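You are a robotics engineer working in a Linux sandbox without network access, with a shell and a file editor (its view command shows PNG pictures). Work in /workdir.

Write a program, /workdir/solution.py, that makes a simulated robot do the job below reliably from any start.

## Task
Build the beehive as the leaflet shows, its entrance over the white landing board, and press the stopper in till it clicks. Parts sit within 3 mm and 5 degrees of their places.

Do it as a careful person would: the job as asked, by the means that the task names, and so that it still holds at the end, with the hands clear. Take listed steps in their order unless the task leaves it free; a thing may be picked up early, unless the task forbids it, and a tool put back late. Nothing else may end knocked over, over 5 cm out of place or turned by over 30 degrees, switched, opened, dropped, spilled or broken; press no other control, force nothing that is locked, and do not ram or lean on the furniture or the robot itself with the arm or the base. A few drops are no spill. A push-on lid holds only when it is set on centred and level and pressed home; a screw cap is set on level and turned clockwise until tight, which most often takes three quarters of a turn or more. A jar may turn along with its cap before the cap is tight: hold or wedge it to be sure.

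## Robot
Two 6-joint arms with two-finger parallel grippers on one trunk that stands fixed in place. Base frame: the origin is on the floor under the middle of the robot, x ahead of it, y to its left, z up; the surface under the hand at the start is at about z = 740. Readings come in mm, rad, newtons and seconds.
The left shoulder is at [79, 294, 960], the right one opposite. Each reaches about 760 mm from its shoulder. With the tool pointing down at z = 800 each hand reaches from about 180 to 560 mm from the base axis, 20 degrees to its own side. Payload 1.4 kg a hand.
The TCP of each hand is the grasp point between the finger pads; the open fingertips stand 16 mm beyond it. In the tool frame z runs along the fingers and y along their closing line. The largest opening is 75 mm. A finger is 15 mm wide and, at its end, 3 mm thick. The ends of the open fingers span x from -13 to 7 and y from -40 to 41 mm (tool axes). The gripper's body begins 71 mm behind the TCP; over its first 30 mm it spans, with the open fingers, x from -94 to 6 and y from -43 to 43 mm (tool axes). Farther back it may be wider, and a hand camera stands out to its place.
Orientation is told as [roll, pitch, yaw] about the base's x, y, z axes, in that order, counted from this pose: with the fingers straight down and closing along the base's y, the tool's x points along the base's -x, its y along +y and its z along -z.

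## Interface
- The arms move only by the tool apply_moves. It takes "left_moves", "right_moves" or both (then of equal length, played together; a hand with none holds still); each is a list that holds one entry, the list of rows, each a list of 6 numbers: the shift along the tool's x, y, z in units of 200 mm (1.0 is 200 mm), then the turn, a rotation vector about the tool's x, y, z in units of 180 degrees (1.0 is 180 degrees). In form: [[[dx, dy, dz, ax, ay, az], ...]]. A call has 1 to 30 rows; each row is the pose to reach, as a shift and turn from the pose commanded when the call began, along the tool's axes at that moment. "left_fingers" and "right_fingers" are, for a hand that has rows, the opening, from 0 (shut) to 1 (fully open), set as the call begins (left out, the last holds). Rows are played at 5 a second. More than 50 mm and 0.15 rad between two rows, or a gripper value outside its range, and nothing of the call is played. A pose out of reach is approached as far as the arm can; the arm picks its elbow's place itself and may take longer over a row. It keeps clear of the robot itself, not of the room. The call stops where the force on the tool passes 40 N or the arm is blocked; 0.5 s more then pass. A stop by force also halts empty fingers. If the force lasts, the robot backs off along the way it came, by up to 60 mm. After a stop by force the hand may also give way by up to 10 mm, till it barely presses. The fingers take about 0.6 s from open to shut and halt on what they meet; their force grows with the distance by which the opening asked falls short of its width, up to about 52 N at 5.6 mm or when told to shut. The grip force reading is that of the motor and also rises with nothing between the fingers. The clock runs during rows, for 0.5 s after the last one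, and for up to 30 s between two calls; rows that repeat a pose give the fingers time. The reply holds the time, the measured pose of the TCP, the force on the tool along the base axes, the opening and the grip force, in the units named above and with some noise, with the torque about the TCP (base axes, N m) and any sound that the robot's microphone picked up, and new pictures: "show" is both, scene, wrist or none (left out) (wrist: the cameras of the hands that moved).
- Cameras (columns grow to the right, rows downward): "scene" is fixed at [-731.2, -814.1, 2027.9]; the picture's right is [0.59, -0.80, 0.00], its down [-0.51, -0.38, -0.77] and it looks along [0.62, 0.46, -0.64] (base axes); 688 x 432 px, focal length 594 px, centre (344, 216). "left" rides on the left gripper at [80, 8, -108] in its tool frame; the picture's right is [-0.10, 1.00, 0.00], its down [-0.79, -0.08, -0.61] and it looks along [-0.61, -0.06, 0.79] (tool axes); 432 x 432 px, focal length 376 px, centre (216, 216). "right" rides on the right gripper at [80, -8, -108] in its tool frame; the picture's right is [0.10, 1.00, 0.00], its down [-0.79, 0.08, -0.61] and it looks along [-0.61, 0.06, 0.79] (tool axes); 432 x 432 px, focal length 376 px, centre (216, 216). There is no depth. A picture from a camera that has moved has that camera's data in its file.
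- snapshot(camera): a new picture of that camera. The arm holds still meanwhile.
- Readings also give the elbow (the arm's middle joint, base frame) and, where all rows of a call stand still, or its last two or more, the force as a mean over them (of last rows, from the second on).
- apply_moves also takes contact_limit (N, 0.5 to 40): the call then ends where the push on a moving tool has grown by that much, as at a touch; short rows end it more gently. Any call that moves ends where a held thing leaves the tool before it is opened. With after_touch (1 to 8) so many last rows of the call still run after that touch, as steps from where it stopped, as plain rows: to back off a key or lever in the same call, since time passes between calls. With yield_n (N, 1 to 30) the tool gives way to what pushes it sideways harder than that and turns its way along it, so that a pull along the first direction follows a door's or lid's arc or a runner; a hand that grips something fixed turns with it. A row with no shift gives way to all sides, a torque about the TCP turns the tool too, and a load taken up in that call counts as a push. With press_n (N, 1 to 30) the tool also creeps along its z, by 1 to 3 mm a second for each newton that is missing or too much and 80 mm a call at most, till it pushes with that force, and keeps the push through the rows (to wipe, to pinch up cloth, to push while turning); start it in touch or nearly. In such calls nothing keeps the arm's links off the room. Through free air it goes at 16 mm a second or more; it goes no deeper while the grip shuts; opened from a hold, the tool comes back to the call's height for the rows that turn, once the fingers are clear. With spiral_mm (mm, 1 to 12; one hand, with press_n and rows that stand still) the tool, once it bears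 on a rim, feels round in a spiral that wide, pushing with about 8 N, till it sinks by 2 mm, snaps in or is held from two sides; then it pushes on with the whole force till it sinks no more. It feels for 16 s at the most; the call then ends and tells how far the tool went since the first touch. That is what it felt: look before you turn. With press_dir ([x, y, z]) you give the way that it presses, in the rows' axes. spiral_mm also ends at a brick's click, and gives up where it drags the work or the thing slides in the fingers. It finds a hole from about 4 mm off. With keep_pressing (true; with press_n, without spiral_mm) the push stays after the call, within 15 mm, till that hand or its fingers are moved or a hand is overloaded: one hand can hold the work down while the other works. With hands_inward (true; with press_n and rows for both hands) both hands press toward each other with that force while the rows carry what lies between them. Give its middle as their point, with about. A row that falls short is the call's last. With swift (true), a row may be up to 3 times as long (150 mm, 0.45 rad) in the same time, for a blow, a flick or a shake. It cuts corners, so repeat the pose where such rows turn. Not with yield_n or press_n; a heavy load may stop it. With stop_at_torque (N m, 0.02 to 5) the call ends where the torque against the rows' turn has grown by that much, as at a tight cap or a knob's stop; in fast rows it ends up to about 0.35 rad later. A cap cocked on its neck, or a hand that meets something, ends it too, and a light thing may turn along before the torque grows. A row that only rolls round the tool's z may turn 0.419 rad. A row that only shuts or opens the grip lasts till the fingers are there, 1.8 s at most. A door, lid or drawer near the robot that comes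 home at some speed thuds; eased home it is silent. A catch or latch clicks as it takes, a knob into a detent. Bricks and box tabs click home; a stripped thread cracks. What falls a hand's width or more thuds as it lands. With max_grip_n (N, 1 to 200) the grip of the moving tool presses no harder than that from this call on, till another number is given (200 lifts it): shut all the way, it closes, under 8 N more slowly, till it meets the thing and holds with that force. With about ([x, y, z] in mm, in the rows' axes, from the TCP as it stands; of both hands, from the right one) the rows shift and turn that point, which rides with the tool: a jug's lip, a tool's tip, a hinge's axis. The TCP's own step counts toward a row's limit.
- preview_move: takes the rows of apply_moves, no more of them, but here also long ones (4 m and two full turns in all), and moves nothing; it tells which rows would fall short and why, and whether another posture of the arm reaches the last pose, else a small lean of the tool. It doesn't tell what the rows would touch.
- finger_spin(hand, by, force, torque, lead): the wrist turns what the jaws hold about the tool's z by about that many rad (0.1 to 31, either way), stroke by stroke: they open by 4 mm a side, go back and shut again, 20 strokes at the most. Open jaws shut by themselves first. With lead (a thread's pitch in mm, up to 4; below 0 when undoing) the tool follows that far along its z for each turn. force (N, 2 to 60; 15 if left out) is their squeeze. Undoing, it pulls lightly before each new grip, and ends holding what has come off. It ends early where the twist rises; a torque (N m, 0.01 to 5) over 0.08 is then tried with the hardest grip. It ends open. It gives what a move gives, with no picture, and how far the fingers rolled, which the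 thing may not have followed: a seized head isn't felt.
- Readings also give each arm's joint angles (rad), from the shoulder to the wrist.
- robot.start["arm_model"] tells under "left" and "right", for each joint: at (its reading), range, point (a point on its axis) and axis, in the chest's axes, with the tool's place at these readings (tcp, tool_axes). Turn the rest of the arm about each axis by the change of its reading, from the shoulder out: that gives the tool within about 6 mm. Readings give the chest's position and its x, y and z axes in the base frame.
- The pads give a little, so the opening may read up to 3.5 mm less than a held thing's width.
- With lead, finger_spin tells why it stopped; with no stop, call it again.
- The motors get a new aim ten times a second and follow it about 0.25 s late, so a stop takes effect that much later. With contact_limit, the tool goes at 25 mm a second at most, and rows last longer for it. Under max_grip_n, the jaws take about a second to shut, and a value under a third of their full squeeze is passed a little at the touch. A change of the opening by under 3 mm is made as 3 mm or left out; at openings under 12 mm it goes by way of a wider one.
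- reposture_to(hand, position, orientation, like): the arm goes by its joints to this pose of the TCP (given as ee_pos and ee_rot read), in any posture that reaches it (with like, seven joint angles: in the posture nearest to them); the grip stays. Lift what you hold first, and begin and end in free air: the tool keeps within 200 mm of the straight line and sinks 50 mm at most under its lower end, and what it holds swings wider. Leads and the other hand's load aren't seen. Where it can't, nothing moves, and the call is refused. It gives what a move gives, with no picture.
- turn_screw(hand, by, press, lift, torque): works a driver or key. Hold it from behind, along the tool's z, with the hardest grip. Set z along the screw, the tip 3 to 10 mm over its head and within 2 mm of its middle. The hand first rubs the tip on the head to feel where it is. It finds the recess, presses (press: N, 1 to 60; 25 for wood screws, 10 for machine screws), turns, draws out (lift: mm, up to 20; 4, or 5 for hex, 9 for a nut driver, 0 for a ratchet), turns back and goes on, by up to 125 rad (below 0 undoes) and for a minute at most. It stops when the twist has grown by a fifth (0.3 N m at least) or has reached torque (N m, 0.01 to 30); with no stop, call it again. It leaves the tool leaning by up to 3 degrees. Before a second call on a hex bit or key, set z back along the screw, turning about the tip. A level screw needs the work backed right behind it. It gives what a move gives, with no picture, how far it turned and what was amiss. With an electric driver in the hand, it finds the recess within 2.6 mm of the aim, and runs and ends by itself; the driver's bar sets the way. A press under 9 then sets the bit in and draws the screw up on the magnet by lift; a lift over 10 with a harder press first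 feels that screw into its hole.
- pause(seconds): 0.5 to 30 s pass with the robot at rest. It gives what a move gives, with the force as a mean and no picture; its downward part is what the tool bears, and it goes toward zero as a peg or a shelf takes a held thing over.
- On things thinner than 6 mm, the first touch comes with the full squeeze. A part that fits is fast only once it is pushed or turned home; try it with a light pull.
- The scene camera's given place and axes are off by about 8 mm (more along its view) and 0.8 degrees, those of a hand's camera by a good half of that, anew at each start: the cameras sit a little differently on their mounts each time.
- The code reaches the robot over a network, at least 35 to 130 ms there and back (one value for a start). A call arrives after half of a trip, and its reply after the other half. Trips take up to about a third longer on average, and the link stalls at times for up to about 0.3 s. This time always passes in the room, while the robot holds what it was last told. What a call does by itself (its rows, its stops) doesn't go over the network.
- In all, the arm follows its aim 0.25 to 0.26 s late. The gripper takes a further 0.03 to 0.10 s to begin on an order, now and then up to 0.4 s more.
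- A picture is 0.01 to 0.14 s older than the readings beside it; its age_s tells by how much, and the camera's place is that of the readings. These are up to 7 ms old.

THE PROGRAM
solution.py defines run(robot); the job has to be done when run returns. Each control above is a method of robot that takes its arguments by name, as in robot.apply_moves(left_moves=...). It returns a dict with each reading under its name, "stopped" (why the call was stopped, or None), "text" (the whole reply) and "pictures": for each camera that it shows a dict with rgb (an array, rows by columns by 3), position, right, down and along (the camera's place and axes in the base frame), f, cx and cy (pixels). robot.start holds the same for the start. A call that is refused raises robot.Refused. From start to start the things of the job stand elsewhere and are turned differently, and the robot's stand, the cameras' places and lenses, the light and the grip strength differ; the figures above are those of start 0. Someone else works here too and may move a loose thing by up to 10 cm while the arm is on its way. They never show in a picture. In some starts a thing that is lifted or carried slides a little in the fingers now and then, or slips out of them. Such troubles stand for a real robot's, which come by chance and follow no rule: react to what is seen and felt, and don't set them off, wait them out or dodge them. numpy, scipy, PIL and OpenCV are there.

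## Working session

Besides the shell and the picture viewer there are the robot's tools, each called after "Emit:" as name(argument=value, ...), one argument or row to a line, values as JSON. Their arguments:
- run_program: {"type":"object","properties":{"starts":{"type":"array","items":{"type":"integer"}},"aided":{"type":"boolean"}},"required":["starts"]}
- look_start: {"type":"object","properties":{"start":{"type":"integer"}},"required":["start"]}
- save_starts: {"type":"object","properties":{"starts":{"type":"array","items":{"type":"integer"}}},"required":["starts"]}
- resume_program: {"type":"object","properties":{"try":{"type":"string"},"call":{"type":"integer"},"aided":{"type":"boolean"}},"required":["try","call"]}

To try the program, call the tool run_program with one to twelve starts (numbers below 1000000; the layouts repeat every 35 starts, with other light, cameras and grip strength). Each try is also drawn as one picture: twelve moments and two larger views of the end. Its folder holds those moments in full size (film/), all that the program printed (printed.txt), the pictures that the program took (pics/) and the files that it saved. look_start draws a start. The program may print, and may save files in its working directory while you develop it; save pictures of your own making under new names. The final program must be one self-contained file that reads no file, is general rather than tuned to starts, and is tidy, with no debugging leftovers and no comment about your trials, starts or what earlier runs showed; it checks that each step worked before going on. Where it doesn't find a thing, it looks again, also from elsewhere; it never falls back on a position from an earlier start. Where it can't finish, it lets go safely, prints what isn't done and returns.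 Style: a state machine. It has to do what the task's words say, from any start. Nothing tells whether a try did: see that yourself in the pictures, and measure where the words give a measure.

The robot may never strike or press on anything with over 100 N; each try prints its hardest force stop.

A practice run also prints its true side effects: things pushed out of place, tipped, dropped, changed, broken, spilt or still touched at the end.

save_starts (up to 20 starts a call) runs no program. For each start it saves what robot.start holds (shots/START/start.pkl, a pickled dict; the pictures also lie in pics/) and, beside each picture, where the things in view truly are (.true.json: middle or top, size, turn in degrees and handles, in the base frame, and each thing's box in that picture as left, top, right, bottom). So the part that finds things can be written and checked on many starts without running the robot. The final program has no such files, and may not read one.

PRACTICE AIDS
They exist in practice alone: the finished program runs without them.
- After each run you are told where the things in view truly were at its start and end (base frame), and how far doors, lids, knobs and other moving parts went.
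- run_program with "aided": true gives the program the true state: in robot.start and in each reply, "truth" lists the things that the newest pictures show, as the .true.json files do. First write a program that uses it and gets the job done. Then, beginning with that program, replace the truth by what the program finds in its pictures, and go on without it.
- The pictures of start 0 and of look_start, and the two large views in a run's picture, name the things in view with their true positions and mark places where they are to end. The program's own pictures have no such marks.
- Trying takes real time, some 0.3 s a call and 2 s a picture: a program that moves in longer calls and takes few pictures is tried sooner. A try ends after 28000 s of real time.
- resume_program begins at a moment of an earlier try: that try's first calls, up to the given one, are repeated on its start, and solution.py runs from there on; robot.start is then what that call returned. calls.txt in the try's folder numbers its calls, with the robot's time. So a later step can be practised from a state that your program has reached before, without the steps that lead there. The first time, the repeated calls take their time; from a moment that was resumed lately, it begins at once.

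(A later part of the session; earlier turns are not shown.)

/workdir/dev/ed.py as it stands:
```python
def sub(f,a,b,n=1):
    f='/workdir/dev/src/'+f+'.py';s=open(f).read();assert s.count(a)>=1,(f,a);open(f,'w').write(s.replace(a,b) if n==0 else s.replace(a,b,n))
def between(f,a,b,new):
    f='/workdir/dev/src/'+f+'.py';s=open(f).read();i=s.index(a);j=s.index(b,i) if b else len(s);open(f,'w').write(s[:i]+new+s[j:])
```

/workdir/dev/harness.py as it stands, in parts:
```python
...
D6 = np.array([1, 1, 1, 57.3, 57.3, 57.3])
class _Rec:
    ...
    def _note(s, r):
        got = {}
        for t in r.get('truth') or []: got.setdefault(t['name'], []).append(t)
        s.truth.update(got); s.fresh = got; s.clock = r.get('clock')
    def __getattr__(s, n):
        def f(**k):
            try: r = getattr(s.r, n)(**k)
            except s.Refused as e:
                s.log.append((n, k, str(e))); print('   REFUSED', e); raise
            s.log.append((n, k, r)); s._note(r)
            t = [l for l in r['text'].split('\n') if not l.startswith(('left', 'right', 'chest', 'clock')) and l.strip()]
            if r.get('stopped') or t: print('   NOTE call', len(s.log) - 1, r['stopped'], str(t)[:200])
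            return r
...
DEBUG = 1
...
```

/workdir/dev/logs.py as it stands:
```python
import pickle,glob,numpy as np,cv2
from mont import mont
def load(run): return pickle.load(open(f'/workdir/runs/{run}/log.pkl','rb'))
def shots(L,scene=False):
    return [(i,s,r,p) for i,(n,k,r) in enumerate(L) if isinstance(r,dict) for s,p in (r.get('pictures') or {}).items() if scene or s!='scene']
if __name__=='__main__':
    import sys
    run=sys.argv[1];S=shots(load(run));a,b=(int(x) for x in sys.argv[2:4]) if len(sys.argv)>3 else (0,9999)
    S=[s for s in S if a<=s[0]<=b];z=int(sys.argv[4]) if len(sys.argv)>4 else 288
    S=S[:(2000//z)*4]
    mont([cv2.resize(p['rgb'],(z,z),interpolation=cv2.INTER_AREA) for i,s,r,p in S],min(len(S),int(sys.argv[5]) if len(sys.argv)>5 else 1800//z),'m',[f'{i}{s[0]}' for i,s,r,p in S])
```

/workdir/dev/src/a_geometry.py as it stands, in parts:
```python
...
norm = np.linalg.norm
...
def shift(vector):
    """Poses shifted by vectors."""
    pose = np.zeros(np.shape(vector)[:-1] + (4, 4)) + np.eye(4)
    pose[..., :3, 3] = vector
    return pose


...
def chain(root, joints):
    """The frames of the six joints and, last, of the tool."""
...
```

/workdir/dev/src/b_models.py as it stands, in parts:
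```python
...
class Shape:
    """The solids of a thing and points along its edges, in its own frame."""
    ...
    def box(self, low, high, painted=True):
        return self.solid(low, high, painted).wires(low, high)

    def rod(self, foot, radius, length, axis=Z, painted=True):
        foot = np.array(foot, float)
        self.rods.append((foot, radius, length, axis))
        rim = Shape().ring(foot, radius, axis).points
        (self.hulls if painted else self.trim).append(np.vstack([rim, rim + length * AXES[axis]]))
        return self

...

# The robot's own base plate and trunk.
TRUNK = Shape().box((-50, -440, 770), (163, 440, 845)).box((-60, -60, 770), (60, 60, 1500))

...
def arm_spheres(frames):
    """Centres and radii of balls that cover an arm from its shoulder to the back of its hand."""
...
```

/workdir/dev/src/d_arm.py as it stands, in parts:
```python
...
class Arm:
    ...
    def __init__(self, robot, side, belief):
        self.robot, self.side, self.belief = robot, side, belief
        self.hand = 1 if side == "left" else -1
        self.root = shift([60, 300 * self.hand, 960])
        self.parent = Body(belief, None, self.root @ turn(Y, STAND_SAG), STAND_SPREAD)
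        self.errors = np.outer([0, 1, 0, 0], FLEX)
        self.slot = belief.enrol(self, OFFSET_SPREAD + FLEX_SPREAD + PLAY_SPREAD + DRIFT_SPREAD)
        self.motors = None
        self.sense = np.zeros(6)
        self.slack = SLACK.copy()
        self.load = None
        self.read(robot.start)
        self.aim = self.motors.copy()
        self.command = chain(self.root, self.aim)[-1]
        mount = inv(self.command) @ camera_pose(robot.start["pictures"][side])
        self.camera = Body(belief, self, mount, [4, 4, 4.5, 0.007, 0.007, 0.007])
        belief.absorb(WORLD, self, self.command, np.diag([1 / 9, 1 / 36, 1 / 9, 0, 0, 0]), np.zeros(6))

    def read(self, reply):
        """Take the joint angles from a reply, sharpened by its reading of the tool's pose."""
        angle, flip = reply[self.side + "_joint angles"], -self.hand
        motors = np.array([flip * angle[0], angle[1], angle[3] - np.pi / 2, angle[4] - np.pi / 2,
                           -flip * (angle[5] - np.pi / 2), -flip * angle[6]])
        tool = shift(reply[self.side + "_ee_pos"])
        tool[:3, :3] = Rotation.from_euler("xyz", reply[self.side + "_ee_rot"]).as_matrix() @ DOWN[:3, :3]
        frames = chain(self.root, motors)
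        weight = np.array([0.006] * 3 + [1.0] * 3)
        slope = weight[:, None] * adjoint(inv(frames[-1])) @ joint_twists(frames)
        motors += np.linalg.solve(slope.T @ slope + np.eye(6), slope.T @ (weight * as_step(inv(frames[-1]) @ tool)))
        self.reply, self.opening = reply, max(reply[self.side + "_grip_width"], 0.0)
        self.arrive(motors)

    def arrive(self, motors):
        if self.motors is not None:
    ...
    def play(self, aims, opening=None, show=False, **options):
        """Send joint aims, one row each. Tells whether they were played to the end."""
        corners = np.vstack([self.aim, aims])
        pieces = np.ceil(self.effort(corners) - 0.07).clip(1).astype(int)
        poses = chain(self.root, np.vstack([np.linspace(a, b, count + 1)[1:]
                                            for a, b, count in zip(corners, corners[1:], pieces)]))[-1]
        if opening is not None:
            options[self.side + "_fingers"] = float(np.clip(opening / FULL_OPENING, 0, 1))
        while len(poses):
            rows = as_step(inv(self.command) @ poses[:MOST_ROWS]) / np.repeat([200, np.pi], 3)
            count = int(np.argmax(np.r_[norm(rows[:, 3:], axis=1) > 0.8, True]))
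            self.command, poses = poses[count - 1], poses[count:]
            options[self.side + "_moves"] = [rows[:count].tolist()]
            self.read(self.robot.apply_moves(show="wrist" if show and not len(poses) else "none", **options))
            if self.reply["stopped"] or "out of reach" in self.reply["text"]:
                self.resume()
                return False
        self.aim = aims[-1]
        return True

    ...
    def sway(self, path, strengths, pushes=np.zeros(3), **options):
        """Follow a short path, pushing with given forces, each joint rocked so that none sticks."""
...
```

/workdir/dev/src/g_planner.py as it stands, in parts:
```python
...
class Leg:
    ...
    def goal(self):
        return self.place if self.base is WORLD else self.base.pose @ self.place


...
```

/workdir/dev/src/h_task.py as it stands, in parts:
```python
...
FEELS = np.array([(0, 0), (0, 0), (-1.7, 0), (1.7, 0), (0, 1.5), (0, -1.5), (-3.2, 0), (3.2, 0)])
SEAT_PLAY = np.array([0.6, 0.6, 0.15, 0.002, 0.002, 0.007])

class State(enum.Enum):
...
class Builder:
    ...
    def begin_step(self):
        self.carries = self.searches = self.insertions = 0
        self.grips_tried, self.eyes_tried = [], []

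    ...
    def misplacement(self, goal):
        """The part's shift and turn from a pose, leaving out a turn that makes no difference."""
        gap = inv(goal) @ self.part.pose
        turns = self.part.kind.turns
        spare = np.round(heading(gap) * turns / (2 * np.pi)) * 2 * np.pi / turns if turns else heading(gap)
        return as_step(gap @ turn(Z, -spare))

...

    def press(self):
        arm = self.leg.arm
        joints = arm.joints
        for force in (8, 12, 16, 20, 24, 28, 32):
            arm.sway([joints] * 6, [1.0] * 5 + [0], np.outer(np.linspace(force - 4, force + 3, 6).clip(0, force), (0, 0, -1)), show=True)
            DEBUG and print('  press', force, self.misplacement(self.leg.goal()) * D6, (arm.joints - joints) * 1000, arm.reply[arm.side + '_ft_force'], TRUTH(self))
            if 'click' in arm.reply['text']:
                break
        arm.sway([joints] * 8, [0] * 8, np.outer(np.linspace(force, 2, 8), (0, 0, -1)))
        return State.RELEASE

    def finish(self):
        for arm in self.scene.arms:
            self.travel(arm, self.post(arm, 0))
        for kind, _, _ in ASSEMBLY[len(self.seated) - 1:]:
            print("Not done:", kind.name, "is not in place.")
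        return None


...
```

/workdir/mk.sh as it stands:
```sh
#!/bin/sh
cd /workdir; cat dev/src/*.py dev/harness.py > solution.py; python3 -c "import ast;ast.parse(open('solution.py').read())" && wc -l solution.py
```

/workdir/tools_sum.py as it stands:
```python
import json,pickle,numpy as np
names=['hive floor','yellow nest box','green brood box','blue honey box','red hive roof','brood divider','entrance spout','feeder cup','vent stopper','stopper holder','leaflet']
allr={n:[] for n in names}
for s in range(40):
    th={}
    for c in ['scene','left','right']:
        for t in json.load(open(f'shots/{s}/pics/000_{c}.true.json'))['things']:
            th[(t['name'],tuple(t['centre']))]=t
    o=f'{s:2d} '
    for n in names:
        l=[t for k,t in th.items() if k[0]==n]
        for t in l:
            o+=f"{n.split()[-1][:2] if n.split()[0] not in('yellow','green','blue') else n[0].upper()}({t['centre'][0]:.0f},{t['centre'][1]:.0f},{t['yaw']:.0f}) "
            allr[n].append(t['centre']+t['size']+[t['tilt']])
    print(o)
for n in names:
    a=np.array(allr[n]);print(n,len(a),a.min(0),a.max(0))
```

```bash
cd /workdir; python3 tools_sum.py | cut -c1-260 | head -40
```

```text
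 0 fl(407,179,98) Y(249,419,-168) G(468,378,-88) B(492,576,4) ro(406,-101,-79) di(212,-82,-152) sp(561,-180,-84) cu(523,-245,116) cu(372,-317,19) st(251,-259,88) ho(370,-245,-90) le(669,108,-93) 
 1 fl(389,172,-84) Y(267,363,-95) G(490,367,-91) B(440,575,109) ro(510,-53,-71) di(293,-76,-60) sp(579,93,-21) cu(648,-299,-37) cu(548,-211,103) st(344,-237,-146) ho(420,-245,-90) 
 2 fl(339,110,-17) Y(300,320,-93) G(524,357,99) B(586,593,29) ro(559,-8,-77) di(716,-188,3) sp(360,-183,-169) cu(358,-314,-19) cu(490,-180,9) st(337,-85,0) ho(470,-295,-90) 
 3 fl(419,69,-84) Y(357,261,-91) G(539,259,-96) B(525,465,-162) ro(527,-124,-86) di(334,-103,72) sp(653,-243,-109) cu(236,-128,-144) cu(486,-246,131) st(321,-353,-107) ho(420,-345,-90) 
 4 fl(336,106,-89) Y(250,312,8) G(454,319,153) B(343,541,93) ro(452,-76,-91) di(253,-133,-160) sp(304,-436,103) cu(453,-316,115) cu(559,-358,-151) st(410,-217,-38) ho(370,-295,-90) le(683,148,-96) 
 5 fl(440,120,-90) Y(380,293,93) G(556,335,-102) B(464,514,172) ro(557,-71,-86) di(304,-160,-1) sp(414,-209,-20) cu(387,-31,73) cu(446,-129,-1) st(412,-339,-39) ho(470,-295,-90) 
 6 fl(422,96,-90) Y(310,301,-77) G(542,332,176) B(405,589,7) ro(543,-100,-92) di(312,-102,37) sp(296,-283,24) cu(359,-254,-71) cu(539,-227,141) st(411,-406,122) ho(470,-295,-90) 
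 7 fl(359,60,-80) Y(231,260,-86) G(442,288,-104) B(443,513,7) ro(474,-135,-92) di(225,-306,164) sp(307,-179,-6) cu(326,-99,82) cu(521,-402,-29) st(321,-401,93) ho(370,-345,-90) le(682,139,-85) 
 8 fl(308,175,-179) Y(353,376,-91) G(541,325,-90) B(414,554,94) ro(504,-35,-92) di(303,-74,-64) sp(542,-262,-173) cu(440,-341,-47) cu(479,-183,20) st(647,-58,89) ho(420,-245,-90) 
 9 fl(432,128,-87) Y(362,342,94) G(579,333,-98) B(462,544,-72) ro(548,-114,-93) di(331,-32,92) sp(256,-285,157) cu(560,-292,-3) cu(490,-392,97) st(410,-138,166) ho(470,-295,-90) 
10 fl(430,39,-86) Y(393,263,85) G(559,273,-90) B(437,462,97) ro(541,-188,-88) di(377,-189,-108) sp(535,-432,149) cu(620,-321,-174) cu(370,-328,-11) st(545,-362,155) ho(470,-345,-90) 
11 fl(367,124,-84) Y(232,322,94) G(452,347,-84) B(265,581,-134) ro(452,-126,-101) di(222,-80,87) sp(223,-250,23) cu(557,-281,65) cu(300,-403,104) st(635,-284,174) ho(370,-295,-90) le(684,162,-90) 
12 fl(510,154,170) Y(285,301,106) G(470,391,-92) B(507,579,-24) ro(483,-65,-2) di(261,105,59) sp(348,2,-113) cu(622,-185,-68) cu(328,-136,153) st(244,-92,-21) ho(420,-245,-90) le(724,132,-89) 
13 fl(395,70,2) Y(335,292,-88) G(523,275,-1) B(505,491,134) ro(488,-160,-102) di(317,-260,-177) sp(507,-376,-29) cu(545,-314,-158) cu(514,-464,-145) st(600,-297,-40) ho(420,-345,-90) 
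14 fl(477,116,8) Y(309,390,-160) G(507,316,-88) B(590,528,-116) ro(505,-85,-90) di(297,-125,-19) sp(269,21,-28) cu(596,-243,-14) cu(436,-447,-173) st(456,-205,164) ho(420,-295,-90) le(709,100,-91) 
15 fl(413,125,-88) Y(328,357,-55) G(515,320,-90) B(413,577,120) ro(505,-116,-94) di(295,-69,62) sp(367,-184,23) cu(476,-403,159) cu(644,-256,45) st(576,-310,169) ho(420,-295,-90) le(711,210,-86) 
16 fl(340,120,-90) Y(242,315,-73) G(487,345,15) B(390,578,-24) ro(491,-73,-94) di(243,-217,-23) sp(293,-2,-168) cu(203,-88,12) cu(487,-237,-138) st(662,-171,-3) ho(370,-295,-90) le(698,108,-88) 
17 fl(384,122,-98) Y(229,426,12) G(452,323,-97) B(464,548,-101) ro(456,-80,-87) di(212,-126,-128) sp(592,-230,136) cu(338,-415,54) cu(252,-336,-50) st(317,-167,-20) ho(370,-295,-90) le(677,92,-84) 
18 fl(436,138,-91) Y(255,324,-76) G(432,339,-85) B(433,548,72) ro(578,-230,176) di(219,42,-163) sp(332,-63,71) cu(319,-356,88) cu(285,-198,146) st(482,-99,-143) ho(370,-295,-90) le(683,114,-87) 
19 fl(371,63,98) Y(289,287,-102) G(465,270,-90) B(327,523,83) ro(443,-163,-93) di(263,-254,4) sp(318,-98,74) cu(617,-280,68) cu(220,-136,53) ho(370,-345,-90) le(670,81,-95) 
20 fl(345,114,-176) Y(365,327,-95) G(545,257,-109) B(477,545,-69) ro(607,-38,-94) di(330,-189,175) sp(394,-70,-11) cu(648,-274,87) cu(460,-394,92) st(606,-197,-122) ho(470,-295,-90) 
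21 fl(462,112,-91) Y(337,314,157) G(540,292,-92) B(514,580,20) ro(545,-123,-86) di(346,-140,-9) sp(468,-371,172) cu(249,71,20) cu(788,-148,-38) st(417,-234,12) ho(470,-295,-90) 
22 fl(391,164,-91) Y(332,365,89) G(501,364,-91) B(526,608,69) ro(508,-75,-91) di(344,-125,-1) sp(528,66,152) cu(386,-320,-123) cu(604,-326,-60) st(636,-253,-91) ho(420,-245,-90) le(719,143,-94) 
23 fl(340,67,-94) Y(352,290,-85) G(525,279,-94) B(528,498,165) ro(511,-136,-91) di(359,-134,-10) sp(503,-334,-176) cu(318,-228,-139) cu(259,-171,-159) st(605,-389,104) ho(420,-345,-90) le(726,56,-94) 
24 fl(501,82,-180) Y(440,270,-90) G(616,277,89) B(447,456,-113) ro(623,-138,-81) di(465,-216,174) sp(302,-170,69) cu(495,-106,-172) cu(656,62,-73) st(367,-319,-32) ho(520,-345,-90) 
25 fl(377,63,-90) Y(297,280,-77) G(474,336,-93) B(468,558,39) ro(495,-189,-93) di(314,-266,73) sp(684,-237,152) cu(546,-15,-121) cu(578,-326,20) st(484,-368,-158) ho(420,-345,-90) le(718,97,-88) 
26 fl(385,60,169) Y(350,310,128) G(555,304,-87) B(598,548,-58) ro(623,-457,160) di(495,-178,143) sp(693,-192,60) cu(566,-328,-91) cu(318,-239,-42) st(362,-420,62) ho(470,-345,-90) 
27 fl(429,120,-108) Y(405,321,-180) G(594,328,-95) B(337,557,94) ro(549,-107,92) di(324,-285,-177) sp(474,-429,109) cu(330,-26,125) cu(538,-258,-80) st(607,-375,88) ho(470,-295,-90) 
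28 fl(276,97,-180) Y(339,334,73) G(519,321,-87) B(371,542,12) ro(510,-83,-90) di(294,-103,112) sp(233,-233,-69) cu(630,-304,174) st(456,66,178) ho(420,-295,-90) le(725,96,-95) 
29 fl(455,105,-85) Y(294,323,178) G(463,347,-100) B(403,564,132) ro(500,-132,-89) di(332,-62,8) sp(651,-240,13) cu(538,-373,-169) st(519,-262,-115) ho(420,-295,-90) le(730,22,-93) 
30 fl(442,160,-99) Y(331,413,92) G(528,363,-89) B(365,622,22) ro(505,-35,-90) di(270,-45,-76) sp(376,-370,-2) cu(451,-171,123) cu(369,-35,-97) st(309,-257,118) ho(420,-245,-90) 
31 fl(453,71,-96) Y(360,308,-98) G(569,297,-89) B(499,523,119) ro(533,-137,-101) di(353,-242,-27) sp(379,-388,100) cu(487,-445,-129) cu(541,-304,25) st(580,-403,28) ho(470,-345,-90) 
32 fl(352,67,176) Y(328,286,-108) G(519,279,-95) B(330,492,-13) ro(510,-153,-90) di(323,-350,-96) sp(254,-137,-94) cu(618,-315,57) cu(354,-232,-29) st(356,-98,-179) ho(420,-345,-90) 
33 fl(367,71,-93) Y(244,272,-102) G(463,265,-85) B(408,500,13) ro(450,-147,-12) di(242,-95,173) sp(333,-487,-145) cu(472,-285,67) cu(194,-185,-87) st(282,-266,-51) ho(370,-345,-90) 
34 fl(391,181,93) Y(327,456,-69) G(557,391,27) B(402,652,101) ro(584,-34,-96) di(333,-183,-118) sp(479,-158,-36) cu(405,-57,-87) cu(461,-314,67) st(562,-315,-74) ho(470,-245,-90) 
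35 fl(407,179,98) Y(249,419,-168) G(468,378,-88) B(492,576,4) ro(406,-101,-79) di(212,-82,-152) sp(561,-180,-84) cu(523,-245,116) cu(372,-317,19) st(251,-259,88) ho(370,-245,-90) 
36 fl(389,172,-84) Y(267,363,-95) G(490,367,-91) B(440,575,109) ro(510,-53,-71) di(293,-76,-60) sp(579,93,-21) cu(648,-299,-37) cu(548,-211,103) st(344,-237,-146) ho(420,-245,-90) le(734,161,-91) 
37 fl(339,110,-17) Y(300,320,-93) G(524,357,99) B(586,593,29) ro(559,-8,-77) di(716,-188,3) sp(360,-183,-169) cu(358,-314,-19) cu(490,-180,9) st(337,-85,0) ho(470,-295,-90) 
38 fl(419,69,-84) Y(357,261,-91) G(539,259,-96) B(525,465,-162) ro(527,-124,-86) di(334,-103,72) sp(653,-243,-109) cu(236,-128,-144) cu(486,-246,131) st(321,-353,-107) ho(420,-345,-90) 
39 fl(336,106,-89) Y(250,312,8) G(454,319,153) B(343,541,93) ro(452,-76,-91) di(253,-133,-160) sp(304,-436,103) cu(453,-316,115) cu(559,-358,-151) st(410,-217,-38) ho(370,-295,-90) 
```

```bash
cd /workdir/dev; cat > t_a.py <<'E'
from env import *
L=load('016_start30')
for i,(n,k,r) in enumerate(L):
    if isinstance(r,dict) and 'heard' in r['text']:
        print(i,[l[:200] for l in r['text'].split('\n') if 'heard' in l], [(k,r[k]) for k in r if not k.startswith(('left','right','chest','text','pict','truth'))])
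L=load('015_start13')
for i,(n,k,r) in enumerate(L):
    if isinstance(r,dict) and ('heard' in r['text'] or r['stopped']):
        print(i,[l[:200] for l in r['text'].split('\n') if 'heard' in l], r['stopped'], r['left_ee_pos'],r['left_grip_width'], L[i-1][2]['left_ee_pos'], L[i-2][2]['left_ee_pos'])
print(L[5][2]['truth'][:2])
q=np.array([0.117,-0.466,2.599-np.pi/2,0.649-np.pi/2,-(1.484-np.pi/2),-0.422]);root=shift([60,300,960])
for sg in (1,-1):
    q2=q*[sg,1,1,1,sg,sg];fr=chain(root,q2);c,r=arm_spheres(fr);print(fr[-1][:3,3]);print(np.c_[c,r][-5:])
E
python3 t_a.py; cat snap.py
```

```text
174 ['heard: snap'] [('stopped', None), ('clock', 400.6), ('heard', 'snap')]
23 [] stopped in row 5 (left hand): the held thing left the tool; the commanded pose is now the measured one [393.7, 273.9, 865.9] 0.0 [396.3, 294.6, 821.8] [394.6, 292.9, 785.3]
[{'name': 'hive floor', 'centre': [395.0, 70.0, 759.0], 'size': [168.0, 198.0, 38.0], 'yaw': 2.0, 'tilt': 0, 'foot_top_z': [740.0, 778.0]}, {'name': 'yellow nest box', 'centre': [335.0, 292.0, 770.0], 'size': [140.0, 140.0, 60.0], 'yaw': -88.0, 'tilt': 0, 'foot_top_z': [740.0, 800.0]}]
[241.81 353.96 879.01]
[[ 243.91  326.36  996.11   36.  ]
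 [ 232.75  322.16 1026.89   36.  ]
 [ 129.49  364.67  959.85   27.  ]
 [ 157.68  351.39  985.42   17.  ]
 [ 188.79  340.49  997.36   20.  ]]
[241.81 246.04 879.01]
[[ 243.91  273.64  996.11   36.  ]
 [ 232.75  277.84 1026.89   36.  ]
 [ 129.49  235.33  959.85   27.  ]
 [ 157.68  248.61  985.42   17.  ]
 [ 188.79  259.51  997.36   20.  ]]
import pickle,io,enum,sys
def dumps(obj,g,log):
    replies={id(r):i for i,(n,k,r) in enumerate(log)}
    named={id(v):n for n,v in g.items() if isinstance(v,type) and v.__module__==g['Arm'].__module__ or type(v).__name__=='Kind'}
    shapes={id(v.shape):n for n,v in g.items() if type(v).__name__=='Kind'}
    class P(pickle.Pickler):
        def persistent_id(s,o):
            if id(o) in named: return('g',named[id(o)])
            if id(o) in shapes: return('s',shapes[id(o)])
            if id(o) in replies and isinstance(o,dict): return('r',replies[id(o)])
            if type(o).__name__=='_Rec': return('robot',0)
            if isinstance(o,enum.Enum): return('e',o.name)
    f=io.BytesIO();P(f).dump(obj);return f.getvalue()
def loads(b,g,log,robot=None):
    class U(pickle.Unpickler):
        def persistent_load(s,p):
            t,n=p
            return {'g':lambda:g[n],'s':lambda:g[n].shape,'r':lambda:log[n][2],'robot':lambda:robot,'e':lambda:g['State'][n]}[t]()
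    return U(io.BytesIO(b)).load()
```

```bash
cd /workdir/dev; python3 - <<'E'
from ed import *
sub('b_models','''# The robot's own base plate and trunk.
TRUNK = Shape().box((-50, -440, 770), (163, 440, 845)).box((-60, -60, 770), (60, 60, 1500))''',
'''# The robot's own base plate, trunk and shoulders.
TRUNK = (Shape().box((-50, -440, 770), (163, 440, 845)).box((-60, -60, 770), (60, 60, 1500))
         .rod((70, 300, 845), 68, 160).rod((70, -300, 845), 68, 160))''')
sub('b_models','''71))])




#''','''71))])


#''')
sub('d_arm','''            self.read(self.robot.apply_moves(show="wrist" if show and not len(poses) else "none", **options))
''','''            try:
                self.read(self.robot.apply_moves(show="wrist" if show and not len(poses) else "none", **options))
            except self.robot.Refused:
                return False
''') if 0 else None
between('h_task','    def press(self):','    def finish','''    def press(self):
        """Push the stopper down, harder and harder, till it clicks."""
        arm = self.leg.arm
        joints = arm.joints
        for force in PRESS_FORCES:
            arm.sway([joints] * 6, [1.0] * 5 + [0], np.outer(np.linspace(force - 6, force, 6), (0, 0, -1)))
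            DEBUG and print('  press', force, self.misplacement(self.leg.goal()) * D6, arm.reply[arm.side + '_ft_force'])
            if arm.clicked or arm.reply["stopped"]:
                break
        arm.sway([joints] * 8, [0] * 8, np.outer(np.linspace(force, 2, 8), (0, 0, -1)) * (not arm.reply["stopped"]))
        return State.RELEASE

''')
sub('h_task','SEAT_PLAY =','PRESS_FORCES = (12, 18, 24, 30, 36)\nSEAT_PLAY =')
sub('d_arm','''        self.load = None
''','''        self.load = None
        self.clicked = False
''')
sub('d_arm','''        self.arrive(motors)

    def arrive''','''        self.clicked |= any(sound in str(reply.get("heard")) for sound in ("click", "snap"))
        self.arrive(motors)

    def arrive''')
sub('h_task','''        self.insertions = 0
        return State.CARRY''','''        self.insertions, arm.clicked = 0, False
        return State.CARRY''')
s=open('harness.py').read()
s=s.replace("""if not l.startswith(('left', 'right', 'chest', 'clock')) and l.strip()]""","""if ('of reach' in l or not l.startswith(('left', 'right', 'chest', 'clock'))) and l.strip()]""")
s=s.replace("""        s.truth.update(got);""","""        b = getattr(s, 'b', None) if 'b' in s.__dict__ else None
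        for n, ts in got.items():
            s.__dict__.setdefault('ever', {}).setdefault(n, [])
            for t in ts:
                if b is not None and min([norm(np.subtract(t['centre'], u)) for u in s.ever[n]] + [999]) > 4 and not any(a.load and a.load.kind.name == n for a in b.scene.arms) and not any(u.kind.name == n for u in b.seated[1:]) and not (b.leg and b.leg.base and b.part.kind.name == n and norm(b.leg.goal()[:2, 3] - t['centre'][:2]) < 8):
                    print('   ELSEWHERE call', len(s.log) - 1, n, t['centre'], t['yaw'], t['tilt'], 'was', s.ever[n][-1:])
                if not s.ever[n] or min(norm(np.subtract(t['centre'], u)) for u in s.ever[n]) > 1: s.ever[n].append(t['centre'])
        s.truth.update(got);""")
open('harness.py','w').write(s)
E
cd ..; ./mk.sh
```

```text
1774 solution.py
```

Emit:
run_program(
  starts=[0,1,4,6,7,8,10,12,14,16,17,19],
  aided=true,
)

```text
start 0: the program ran to its end; ended at 491 s after 213 calls; force stops 0; side effects: none; picture: runs/017_start0/film.png
truly, at the start (base frame, mm): hive floor middle [407.0, 179.0, 759.0], turned 98.0 degrees; yellow nest box middle [249.0, 419.0, 770.0], turned -168.0 degrees; entrance spout middle [561.0, -180.0, 753.0], turned -84.0 degrees; brood divider middle [212.0, -82.0, 752.0], turned -152.0 degrees; green brood box middle [468.0, 378.0, 770.0], turned -88.0 degrees; blue honey box middle [492.0, 576.0, 763.0], turned 4.0 degrees; feeder cup middle [523.0, -245.0, 753.0], turned 116.0 degrees; feeder cup middle [372.0, -317.0, 753.0], turned 19.0 degrees; red hive roof middle [406.0, -101.0, 758.0], turned -79.0 degrees; vent stopper middle [251.0, -259.0, 753.0], turned 88.0 degrees; stopper holder middle [370.0, -245.0, 748.0], turned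 -90.0 degrees; leaflet middle [669.0, 108.0, 873.0], turned -93.0 degrees; mill post middle [355.0, -815.0, 781.0], turned -90.0 degrees; mill post middle [435.0, -815.0, 781.0], turned -90.0 degrees
truly, at the end (base frame, mm): hive floor middle [407.0, 179.0, 759.0], turned 98.0 degrees; yellow nest box middle [392.0, 177.0, 798.0], turned 98.0 degrees; green brood box middle [392.0, 176.0, 848.0], turned -82.0 degrees; blue honey box middle [391.0, 177.0, 891.0], turned -82.0 degrees; red hive roof middle [391.0, 177.0, 922.0], turned -82.0 degrees; vent stopper middle [391.0, 177.0, 924.0], turned 145.0 degrees; stopper holder middle [370.0, -245.0, 748.0], turned -90.0 degrees; mill post middle [355.0, -815.0, 781.0], turned -90.0 degrees
FINISH #211 t=487 
real 898 cpu 26 sim 491.2 calls 214 pics 97

start 1: the program ran to its end; ended at 129 s after 59 calls; force stops 2, the hardest at 45 N; side effects: none; picture: runs/017_start1/film.png
truly, at the start (base frame, mm): hive floor middle [389.0, 172.0, 759.0], turned -84.0 degrees; yellow nest box middle [267.0, 363.0, 770.0], turned -95.0 degrees; entrance spout middle [579.0, 93.0, 753.0], turned -21.0 degrees; brood divider middle [293.0, -76.0, 752.0], turned -60.0 degrees; green brood box middle [490.0, 367.0, 770.0], turned -91.0 degrees; blue honey box middle [440.0, 575.0, 763.0], turned 109.0 degrees; feeder cup middle [648.0, -299.0, 753.0], turned -37.0 degrees; feeder cup middle [548.0, -211.0, 753.0], turned 103.0 degrees; red hive roof middle [510.0, -53.0, 758.0], turned -71.0 degrees; vent stopper middle [344.0, -237.0, 753.0], turned -146.0 degrees; stopper holder middle [420.0, -245.0, 748.0], turned -90.0 degrees
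truly, at the end (base frame, mm): hive floor middle [389.0, 172.0, 759.0], turned -84.0 degrees; yellow nest box middle [404.0, 174.0, 798.0], turned -84.0 degrees; entrance spout middle [579.0, 93.0, 753.0], turned -21.0 degrees; brood divider middle [293.0, -76.0, 752.0], turned -60.0 degrees; green brood box middle [490.0, 367.0, 770.0], turned -91.0 degrees; blue honey box middle [440.0, 575.0, 763.0], turned 109.0 degrees; feeder cup middle [648.0, -299.0, 753.0], turned -37.0 degrees; feeder cup middle [548.0, -211.0, 753.0], turned 103.0 degrees; red hive roof middle [510.0, -53.0, 758.0], turned -71.0 degrees; vent stopper middle [344.0, -237.0, 753.0], turned -146.0 degrees; stopper holder middle [420.0, -245.0, 748.0], turned -90.0 degrees
Not done: vent stopper is not in place.
real 186 cpu 16 sim 128.6 calls 60 pics 30

start 4: the program ran to its end; ended at 283 s after 123 calls; force stops 0; side effects: none; picture: runs/017_start4/film.png
truly, at the start (base frame, mm): hive floor middle [336.0, 106.0, 759.0], turned -89.0 degrees; yellow nest box middle [250.0, 312.0, 770.0], turned 8.0 degrees; entrance spout middle [304.0, -436.0, 753.0], turned 103.0 degrees; brood divider middle [253.0, -133.0, 752.0], turned -160.0 degrees; green brood box middle [454.0, 319.0, 770.0], turned 153.0 degrees; blue honey box middle [343.0, 541.0, 763.0], turned 93.0 degrees; feeder cup middle [453.0, -316.0, 753.0], turned 115.0 degrees; feeder cup middle [559.0, -358.0, 753.0], turned -151.0 degrees; red hive roof middle [452.0, -76.0, 758.0], turned -91.0 degrees; vent stopper middle [410.0, -217.0, 753.0], turned -38.0 degrees; stopper holder middle [370.0, -295.0, 748.0], turned -90.0 degrees; leaflet middle [683.0, 148.0, 873.0], turned -96.0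 degrees
truly, at the end (base frame, mm): hive floor middle [336.0, 106.0, 759.0], turned -89.0 degrees; yellow nest box middle [352.0, 107.0, 798.0], turned -89.0 degrees; entrance spout middle [280.0, 105.0, 791.0], turned -89.0 degrees; brood divider middle [253.0, -133.0, 752.0], turned -160.0 degrees; green brood box middle [454.0, 319.0, 770.0], turned 153.0 degrees; blue honey box middle [343.0, 541.0, 763.0], turned 93.0 degrees; feeder cup middle [453.0, -316.0, 753.0], turned 115.0 degrees; feeder cup middle [559.0, -358.0, 753.0], turned -151.0 degrees; red hive roof middle [452.0, -76.0, 758.0], turned -91.0 degrees; vent stopper middle [410.0, -217.0, 753.0], turned -38.0 degrees; stopper holder middle [370.0, -295.0, 748.0], turned -90.0 degrees
Not done: vent stopper is not in place.
real 381 cpu 29 sim 282.6 calls 124 pics 71

start 6: the program ran to its end; ended at 332 s after 148 calls; force stops 0; side effects: none; picture: runs/017_start6/film.png
truly, at the start (base frame, mm): hive floor middle [422.0, 96.0, 759.0], turned -90.0 degrees; yellow nest box middle [310.0, 301.0, 770.0], turned -77.0 degrees; entrance spout middle [296.0, -283.0, 753.0], turned 24.0 degrees; brood divider middle [312.0, -102.0, 752.0], turned 37.0 degrees; green brood box middle [542.0, 332.0, 770.0], turned 176.0 degrees; blue honey box middle [405.0, 589.0, 763.0], turned 7.0 degrees; feeder cup middle [359.0, -254.0, 753.0], turned -71.0 degrees; feeder cup middle [539.0, -227.0, 753.0], turned 141.0 degrees; red hive roof middle [543.0, -100.0, 758.0], turned -92.0 degrees; vent stopper middle [411.0, -406.0, 753.0], turned 122.0 degrees; stopper holder middle [470.0, -295.0, 748.0], turned -90.0 degrees
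truly, at the end (base frame, mm): hive floor middle [422.0, 96.0, 759.0], turned -90.0 degrees; yellow nest box middle [437.0, 96.0, 798.0], turned -90.0 degrees; entrance spout middle [364.0, 95.0, 791.0], turned -89.0 degrees; brood divider middle [438.0, 96.0, 822.0], turned 90.0 degrees; green brood box middle [539.0, 242.0, 785.0], turned 149.0 degrees; blue honey box middle [405.0, 589.0, 763.0], turned 7.0 degrees; feeder cup middle [359.0, -254.0, 753.0], turned -71.0 degrees; feeder cup middle [539.0, -227.0, 753.0], turned 141.0 degrees; red hive roof middle [543.0, -100.0, 758.0], turned -92.0 degrees; vent stopper middle [411.0, -406.0, 753.0], turned 122.0 degrees; stopper holder middle [470.0, -295.0, 748.0], turned -90.0 degrees
Not done: vent stopper is not in place.
real 473 cpu 33 sim 331.7 calls 149 pics 89

start 7: the program ran to its end; ended at 458 s after 199 calls; force stops 0; side effects: none; picture: runs/017_start7/film.png
truly, at the start (base frame, mm): hive floor middle [359.0, 60.0, 759.0], turned -80.0 degrees; yellow nest box middle [231.0, 260.0, 770.0], turned -86.0 degrees; entrance spout middle [307.0, -179.0, 753.0], turned -6.0 degrees; brood divider middle [225.0, -306.0, 752.0], turned 164.0 degrees; green brood box middle [442.0, 288.0, 770.0], turned -104.0 degrees; blue honey box middle [443.0, 513.0, 763.0], turned 7.0 degrees; feeder cup middle [326.0, -99.0, 753.0], turned 82.0 degrees; feeder cup middle [521.0, -402.0, 753.0], turned -29.0 degrees; red hive roof middle [474.0, -135.0, 758.0], turned -92.0 degrees; vent stopper middle [321.0, -401.0, 753.0], turned 93.0 degrees; stopper holder middle [370.0, -345.0, 748.0], turned -90.0 degrees; leaflet middle [682.0, 139.0, 873.0], turned -85.0 degrees
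truly, at the end (base frame, mm): hive floor middle [360.0, 60.0, 759.0], turned -80.0 degrees; yellow nest box middle [375.0, 63.0, 798.0], turned -80.0 degrees; entrance spout middle [303.0, 50.0, 791.0], turned -80.0 degrees; brood divider middle [376.0, 62.0, 822.0], turned 100.0 degrees; green brood box middle [375.0, 63.0, 848.0], turned -80.0 degrees; blue honey box middle [374.0, 63.0, 891.0], turned -80.0 degrees; feeder cup middle [370.0, 86.0, 887.0], turned 97.0 degrees; feeder cup middle [378.0, 38.0, 887.0], turned 42.0 degrees; red hive roof middle [374.0, 62.0, 922.0], turned -80.0 degrees; vent stopper middle [374.0, 62.0, 924.0], turned 175.0 degrees; stopper holder middle [370.0, -345.0, 748.0], turned -90.0 degrees
FINISH #195 t=452 
real 814 cpu 21 sim 458.4 calls 200 pics 88

start 8: the program ran to its end; ended at 448 s after 194 calls; force stops 0; side effects: none; picture: runs/017_start8/film.png
truly, at the start (base frame, mm): hive floor middle [308.0, 175.0, 759.0], turned -179.0 degrees; yellow nest box middle [353.0, 376.0, 770.0], turned -91.0 degrees; entrance spout middle [542.0, -262.0, 753.0], turned -173.0 degrees; brood divider middle [303.0, -74.0, 752.0], turned -64.0 degrees; green brood box middle [541.0, 325.0, 770.0], turned -90.0 degrees; blue honey box middle [414.0, 554.0, 763.0], turned 94.0 degrees; feeder cup middle [440.0, -341.0, 753.0], turned -47.0 degrees; feeder cup middle [479.0, -183.0, 753.0], turned 20.0 degrees; red hive roof middle [504.0, -35.0, 758.0], turned -92.0 degrees; vent stopper middle [647.0, -58.0, 753.0], turned 89.0 degrees; stopper holder middle [420.0, -245.0, 748.0], turned -90.0 degrees
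truly, at the end (base frame, mm): hive floor middle [308.0, 175.0, 759.0], turned -179.0 degrees; yellow nest box middle [308.0, 160.0, 798.0], turned -179.0 degrees; entrance spout middle [307.0, 231.0, 791.0], turned -179.0 degrees; green brood box middle [308.0, 159.0, 848.0], turned -179.0 degrees; blue honey box middle [308.0, 160.0, 891.0], turned 1.0 degrees; red hive roof middle [308.0, 159.0, 922.0], turned -179.0 degrees; vent stopper middle [308.0, 159.0, 924.0], turned 129.0 degrees; stopper holder middle [420.0, -245.0, 748.0], turned -90.0 degrees
   NOTE call 194 None ['stops so far: 1']
real 778 cpu 26 sim 447.8 calls 195 pics 86

start 10: the program ran to its end; ended at 453 s after 195 calls; force stops 0; side effects: none; picture: runs/017_start10/film.png
truly, at the start (base frame, mm): hive floor middle [430.0, 39.0, 759.0], turned -86.0 degrees; yellow nest box middle [393.0, 263.0, 770.0], turned 85.0 degrees; entrance spout middle [535.0, -432.0, 753.0], turned 149.0 degrees; brood divider middle [377.0, -189.0, 752.0], turned -108.0 degrees; green brood box middle [559.0, 273.0, 770.0], turned -90.0 degrees; blue honey box middle [437.0, 462.0, 763.0], turned 97.0 degrees; feeder cup middle [620.0, -321.0, 753.0], turned -174.0 degrees; feeder cup middle [370.0, -328.0, 753.0], turned -11.0 degrees; red hive roof middle [541.0, -188.0, 758.0], turned -88.0 degrees; vent stopper middle [545.0, -362.0, 753.0], turned 155.0 degrees; stopper holder middle [470.0, -345.0, 748.0], turned -90.0 degrees
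truly, at the end (base frame, mm): hive floor middle [430.0, 39.0, 759.0], turned -86.0 degrees; yellow nest box middle [445.0, 40.0, 798.0], turned -86.0 degrees; entrance spout middle [374.0, 35.0, 791.0], turned -86.0 degrees; brood divider middle [446.0, 39.0, 822.0], turned -87.0 degrees; green brood box middle [445.0, 40.0, 848.0], turned -87.0 degrees; blue honey box middle [444.0, 39.0, 891.0], turned -87.0 degrees; feeder cup middle [446.0, 15.0, 887.0], turned -115.0 degrees; feeder cup middle [443.0, 63.0, 887.0], turned 37.0 degrees; red hive roof middle [444.0, 39.0, 922.0], turned -87.0 degrees; vent stopper middle [444.0, 39.0, 924.0], turned -143.0 degrees; stopper holder middle [470.0, -345.0, 748.0], turned -90.0 degrees
FINISH #191 t=446 
real 764 cpu 24 sim 452.6 calls 196 pics 89

start 12: the program ran to its end; ended at 390 s after 168 calls; force stops 0; side effects: none; picture: runs/017_start12/film.png
truly, at the start (base frame, mm): hive floor middle [510.0, 154.0, 759.0], turned 170.0 degrees; yellow nest box middle [285.0, 301.0, 770.0], turned 106.0 degrees; entrance spout middle [348.0, 2.0, 753.0], turned -113.0 degrees; brood divider middle [261.0, 105.0, 752.0], turned 59.0 degrees; green brood box middle [470.0, 391.0, 770.0], turned -92.0 degrees; blue honey box middle [507.0, 579.0, 763.0], turned -24.0 degrees; feeder cup middle [622.0, -185.0, 753.0], turned -68.0 degrees; feeder cup middle [328.0, -136.0, 753.0], turned 153.0 degrees; red hive roof middle [483.0, -65.0, 758.0], turned -2.0 degrees; vent stopper middle [244.0, -92.0, 753.0], turned -21.0 degrees; stopper holder middle [420.0, -245.0, 748.0], turned -90.0 degrees; leaflet middle [724.0, 132.0, 873.0], turned -89.0 degrees
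truly, at the end (base frame, mm): hive floor middle [510.0, 154.0, 759.0], turned 170.0 degrees; yellow nest box middle [517.0, 132.0, 807.0], turned 168.0 degrees; entrance spout middle [348.0, 2.0, 753.0], turned -113.0 degrees; brood divider middle [261.0, 105.0, 752.0], turned 59.0 degrees; green brood box middle [470.0, 391.0, 770.0], turned -92.0 degrees; blue honey box middle [507.0, 579.0, 763.0], turned -24.0 degrees; feeder cup middle [622.0, -185.0, 753.0], turned -68.0 degrees; feeder cup middle [328.0, -136.0, 753.0], turned 153.0 degrees; red hive roof middle [483.0, -65.0, 758.0], turned -2.0 degrees; vent stopper middle [244.0, -92.0, 753.0], turned -21.0 degrees; stopper holder middle [420.0, -245.0, 748.0], turned -90.0 degrees
Not done: vent stopper is not in place.
real 644 cpu 19 sim 389.5 calls 169 pics 74

start 14: the program ran to its end; ended at 451 s after 196 calls; force stops 0; side effects: none; picture: runs/017_start14/film.png
truly, at the start (base frame, mm): hive floor middle [477.0, 116.0, 759.0], turned 8.0 degrees; yellow nest box middle [309.0, 390.0, 770.0], turned -160.0 degrees; entrance spout middle [269.0, 21.0, 753.0], turned -28.0 degrees; brood divider middle [297.0, -125.0, 752.0], turned -19.0 degrees; green brood box middle [507.0, 316.0, 770.0], turned -88.0 degrees; blue honey box middle [590.0, 528.0, 763.0], turned -116.0 degrees; feeder cup middle [596.0, -243.0, 753.0], turned -14.0 degrees; feeder cup middle [436.0, -447.0, 753.0], turned -173.0 degrees; red hive roof middle [505.0, -85.0, 758.0], turned -90.0 degrees; vent stopper middle [456.0, -205.0, 753.0], turned 164.0 degrees; stopper holder middle [420.0, -295.0, 748.0], turned -90.0 degrees; leaflet middle [709.0, 100.0, 873.0], turned -91.0 degrees
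truly, at the end (base frame, mm): hive floor middle [477.0, 116.0, 759.0], turned 8.0 degrees; yellow nest box middle [475.0, 131.0, 798.0], turned 8.0 degrees; green brood box middle [476.0, 131.0, 848.0], turned -172.0 degrees; blue honey box middle [476.0, 130.0, 891.0], turned -172.0 degrees; red hive roof middle [476.0, 130.0, 922.0], turned -172.0 degrees; vent stopper middle [475.0, 130.0, 925.0], turned -162.0 degrees; stopper holder middle [420.0, -295.0, 748.0], turned -90.0 degrees
   NOTE call 196 None ['stops so far: 1']
real 826 cpu 23 sim 451.3 calls 197 pics 89

start 16: the program ran to its end; ended at 510 s after 217 calls; force stops 0; side effects: none; picture: runs/017_start16/film.png
truly, at the start (base frame, mm): hive floor middle [340.0, 120.0, 759.0], turned -90.0 degrees; yellow nest box middle [242.0, 315.0, 770.0], turned -73.0 degrees; entrance spout middle [293.0, -2.0, 753.0], turned -168.0 degrees; brood divider middle [243.0, -217.0, 752.0], turned -23.0 degrees; green brood box middle [487.0, 345.0, 770.0], turned 15.0 degrees; blue honey box middle [390.0, 578.0, 763.0], turned -24.0 degrees; feeder cup middle [203.0, -88.0, 753.0], turned 12.0 degrees; feeder cup middle [487.0, -237.0, 753.0], turned -138.0 degrees; red hive roof middle [491.0, -73.0, 758.0], turned -94.0 degrees; vent stopper middle [662.0, -171.0, 753.0], turned -3.0 degrees; stopper holder middle [370.0, -295.0, 748.0], turned -90.0 degrees; leaflet middle [698.0, 108.0, 873.0], turned -88.0 degrees
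truly, at the end (base frame, mm): hive floor middle [340.0, 120.0, 759.0], turned -90.0 degrees; yellow nest box middle [355.0, 120.0, 798.0], turned -90.0 degrees; entrance spout middle [284.0, 120.0, 791.0], turned -91.0 degrees; green brood box middle [355.0, 120.0, 848.0], turned -90.0 degrees; red hive roof middle [354.0, 119.0, 922.0], turned -90.0 degrees; vent stopper middle [354.0, 119.0, 924.0], turned 13.0 degrees; stopper holder middle [370.0, -295.0, 748.0], turned -90.0 degrees
FINISH #213 t=503 
real 848 cpu 32 sim 509.6 calls 218 pics 103

start 17: the program ran to its end; ended at 401 s after 176 calls; force stops 0; side effects: none; picture: runs/017_start17/film.png
truly, at the start (base frame, mm): hive floor middle [384.0, 122.0, 759.0], turned -98.0 degrees; yellow nest box middle [229.0, 426.0, 770.0], turned 12.0 degrees; entrance spout middle [592.0, -230.0, 753.0], turned 136.0 degrees; brood divider middle [212.0, -126.0, 752.0], turned -128.0 degrees; green brood box middle [452.0, 323.0, 770.0], turned -97.0 degrees; blue honey box middle [464.0, 548.0, 763.0], turned -101.0 degrees; feeder cup middle [338.0, -415.0, 753.0], turned 54.0 degrees; feeder cup middle [252.0, -336.0, 753.0], turned -50.0 degrees; red hive roof middle [456.0, -80.0, 758.0], turned -87.0 degrees; vent stopper middle [317.0, -167.0, 753.0], turned -20.0 degrees; stopper holder middle [370.0, -295.0, 748.0], turned -90.0 degrees; leaflet middle [677.0, 92.0, 873.0], turned -84.0 degrees
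truly, at the end (base frame, mm): hive floor middle [385.0, 129.0, 759.0], turned -100.0 degrees; yellow nest box middle [399.0, 114.0, 804.0], turned -97.0 degrees; entrance spout middle [592.0, -230.0, 753.0], turned 136.0 degrees; brood divider middle [212.0, -126.0, 752.0], turned -128.0 degrees; green brood box middle [452.0, 323.0, 770.0], turned -97.0 degrees; blue honey box middle [464.0, 548.0, 763.0], turned -101.0 degrees; feeder cup middle [338.0, -415.0, 753.0], turned 54.0 degrees; feeder cup middle [252.0, -336.0, 753.0], turned -50.0 degrees; red hive roof middle [456.0, -80.0, 758.0], turned -87.0 degrees; vent stopper middle [317.0, -167.0, 753.0], turned -20.0 degrees; stopper holder middle [370.0, -295.0, 748.0], turned -90.0 degrees
Not done: vent stopper is not in place.
real 630 cpu 19 sim 400.9 calls 177 pics 83

start 19: the program ran to its end; ended at 529 s after 238 calls; force stops 0; side effects: none; picture: runs/017_start19/film.png
truly, at the start (base frame, mm): hive floor middle [371.0, 63.0, 759.0], turned 98.0 degrees; yellow nest box middle [289.0, 287.0, 770.0], turned -102.0 degrees; entrance spout middle [318.0, -98.0, 753.0], turned 74.0 degrees; brood divider middle [263.0, -254.0, 752.0], turned 4.0 degrees; green brood box middle [465.0, 270.0, 770.0], turned -90.0 degrees; blue honey box middle [327.0, 523.0, 763.0], turned 83.0 degrees; feeder cup middle [617.0, -280.0, 753.0], turned 68.0 degrees; feeder cup middle [220.0, -136.0, 753.0], turned 53.0 degrees; red hive roof middle [443.0, -163.0, 758.0], turned -93.0 degrees; stopper holder middle [370.0, -345.0, 748.0], turned -90.0 degrees; leaflet middle [670.0, 81.0, 873.0], turned -95.0 degrees
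truly, at the end (base frame, mm): hive floor middle [371.0, 63.0, 759.0], turned 98.0 degrees; yellow nest box middle [356.0, 61.0, 798.0], turned 98.0 degrees; brood divider middle [357.0, 61.0, 822.0], turned -82.0 degrees; green brood box middle [356.0, 61.0, 848.0], turned -82.0 degrees; blue honey box middle [355.0, 61.0, 891.0], turned -82.0 degrees; feeder cup middle [352.0, 84.0, 887.0], turned 90.0 degrees; red hive roof middle [355.0, 60.0, 922.0], turned -82.0 degrees; stopper holder middle [370.0, -345.0, 748.0], turned -90.0 degrees
FINISH #234 t=522 
real 936 cpu 25 sim 528.8 calls 239 pics 106
```

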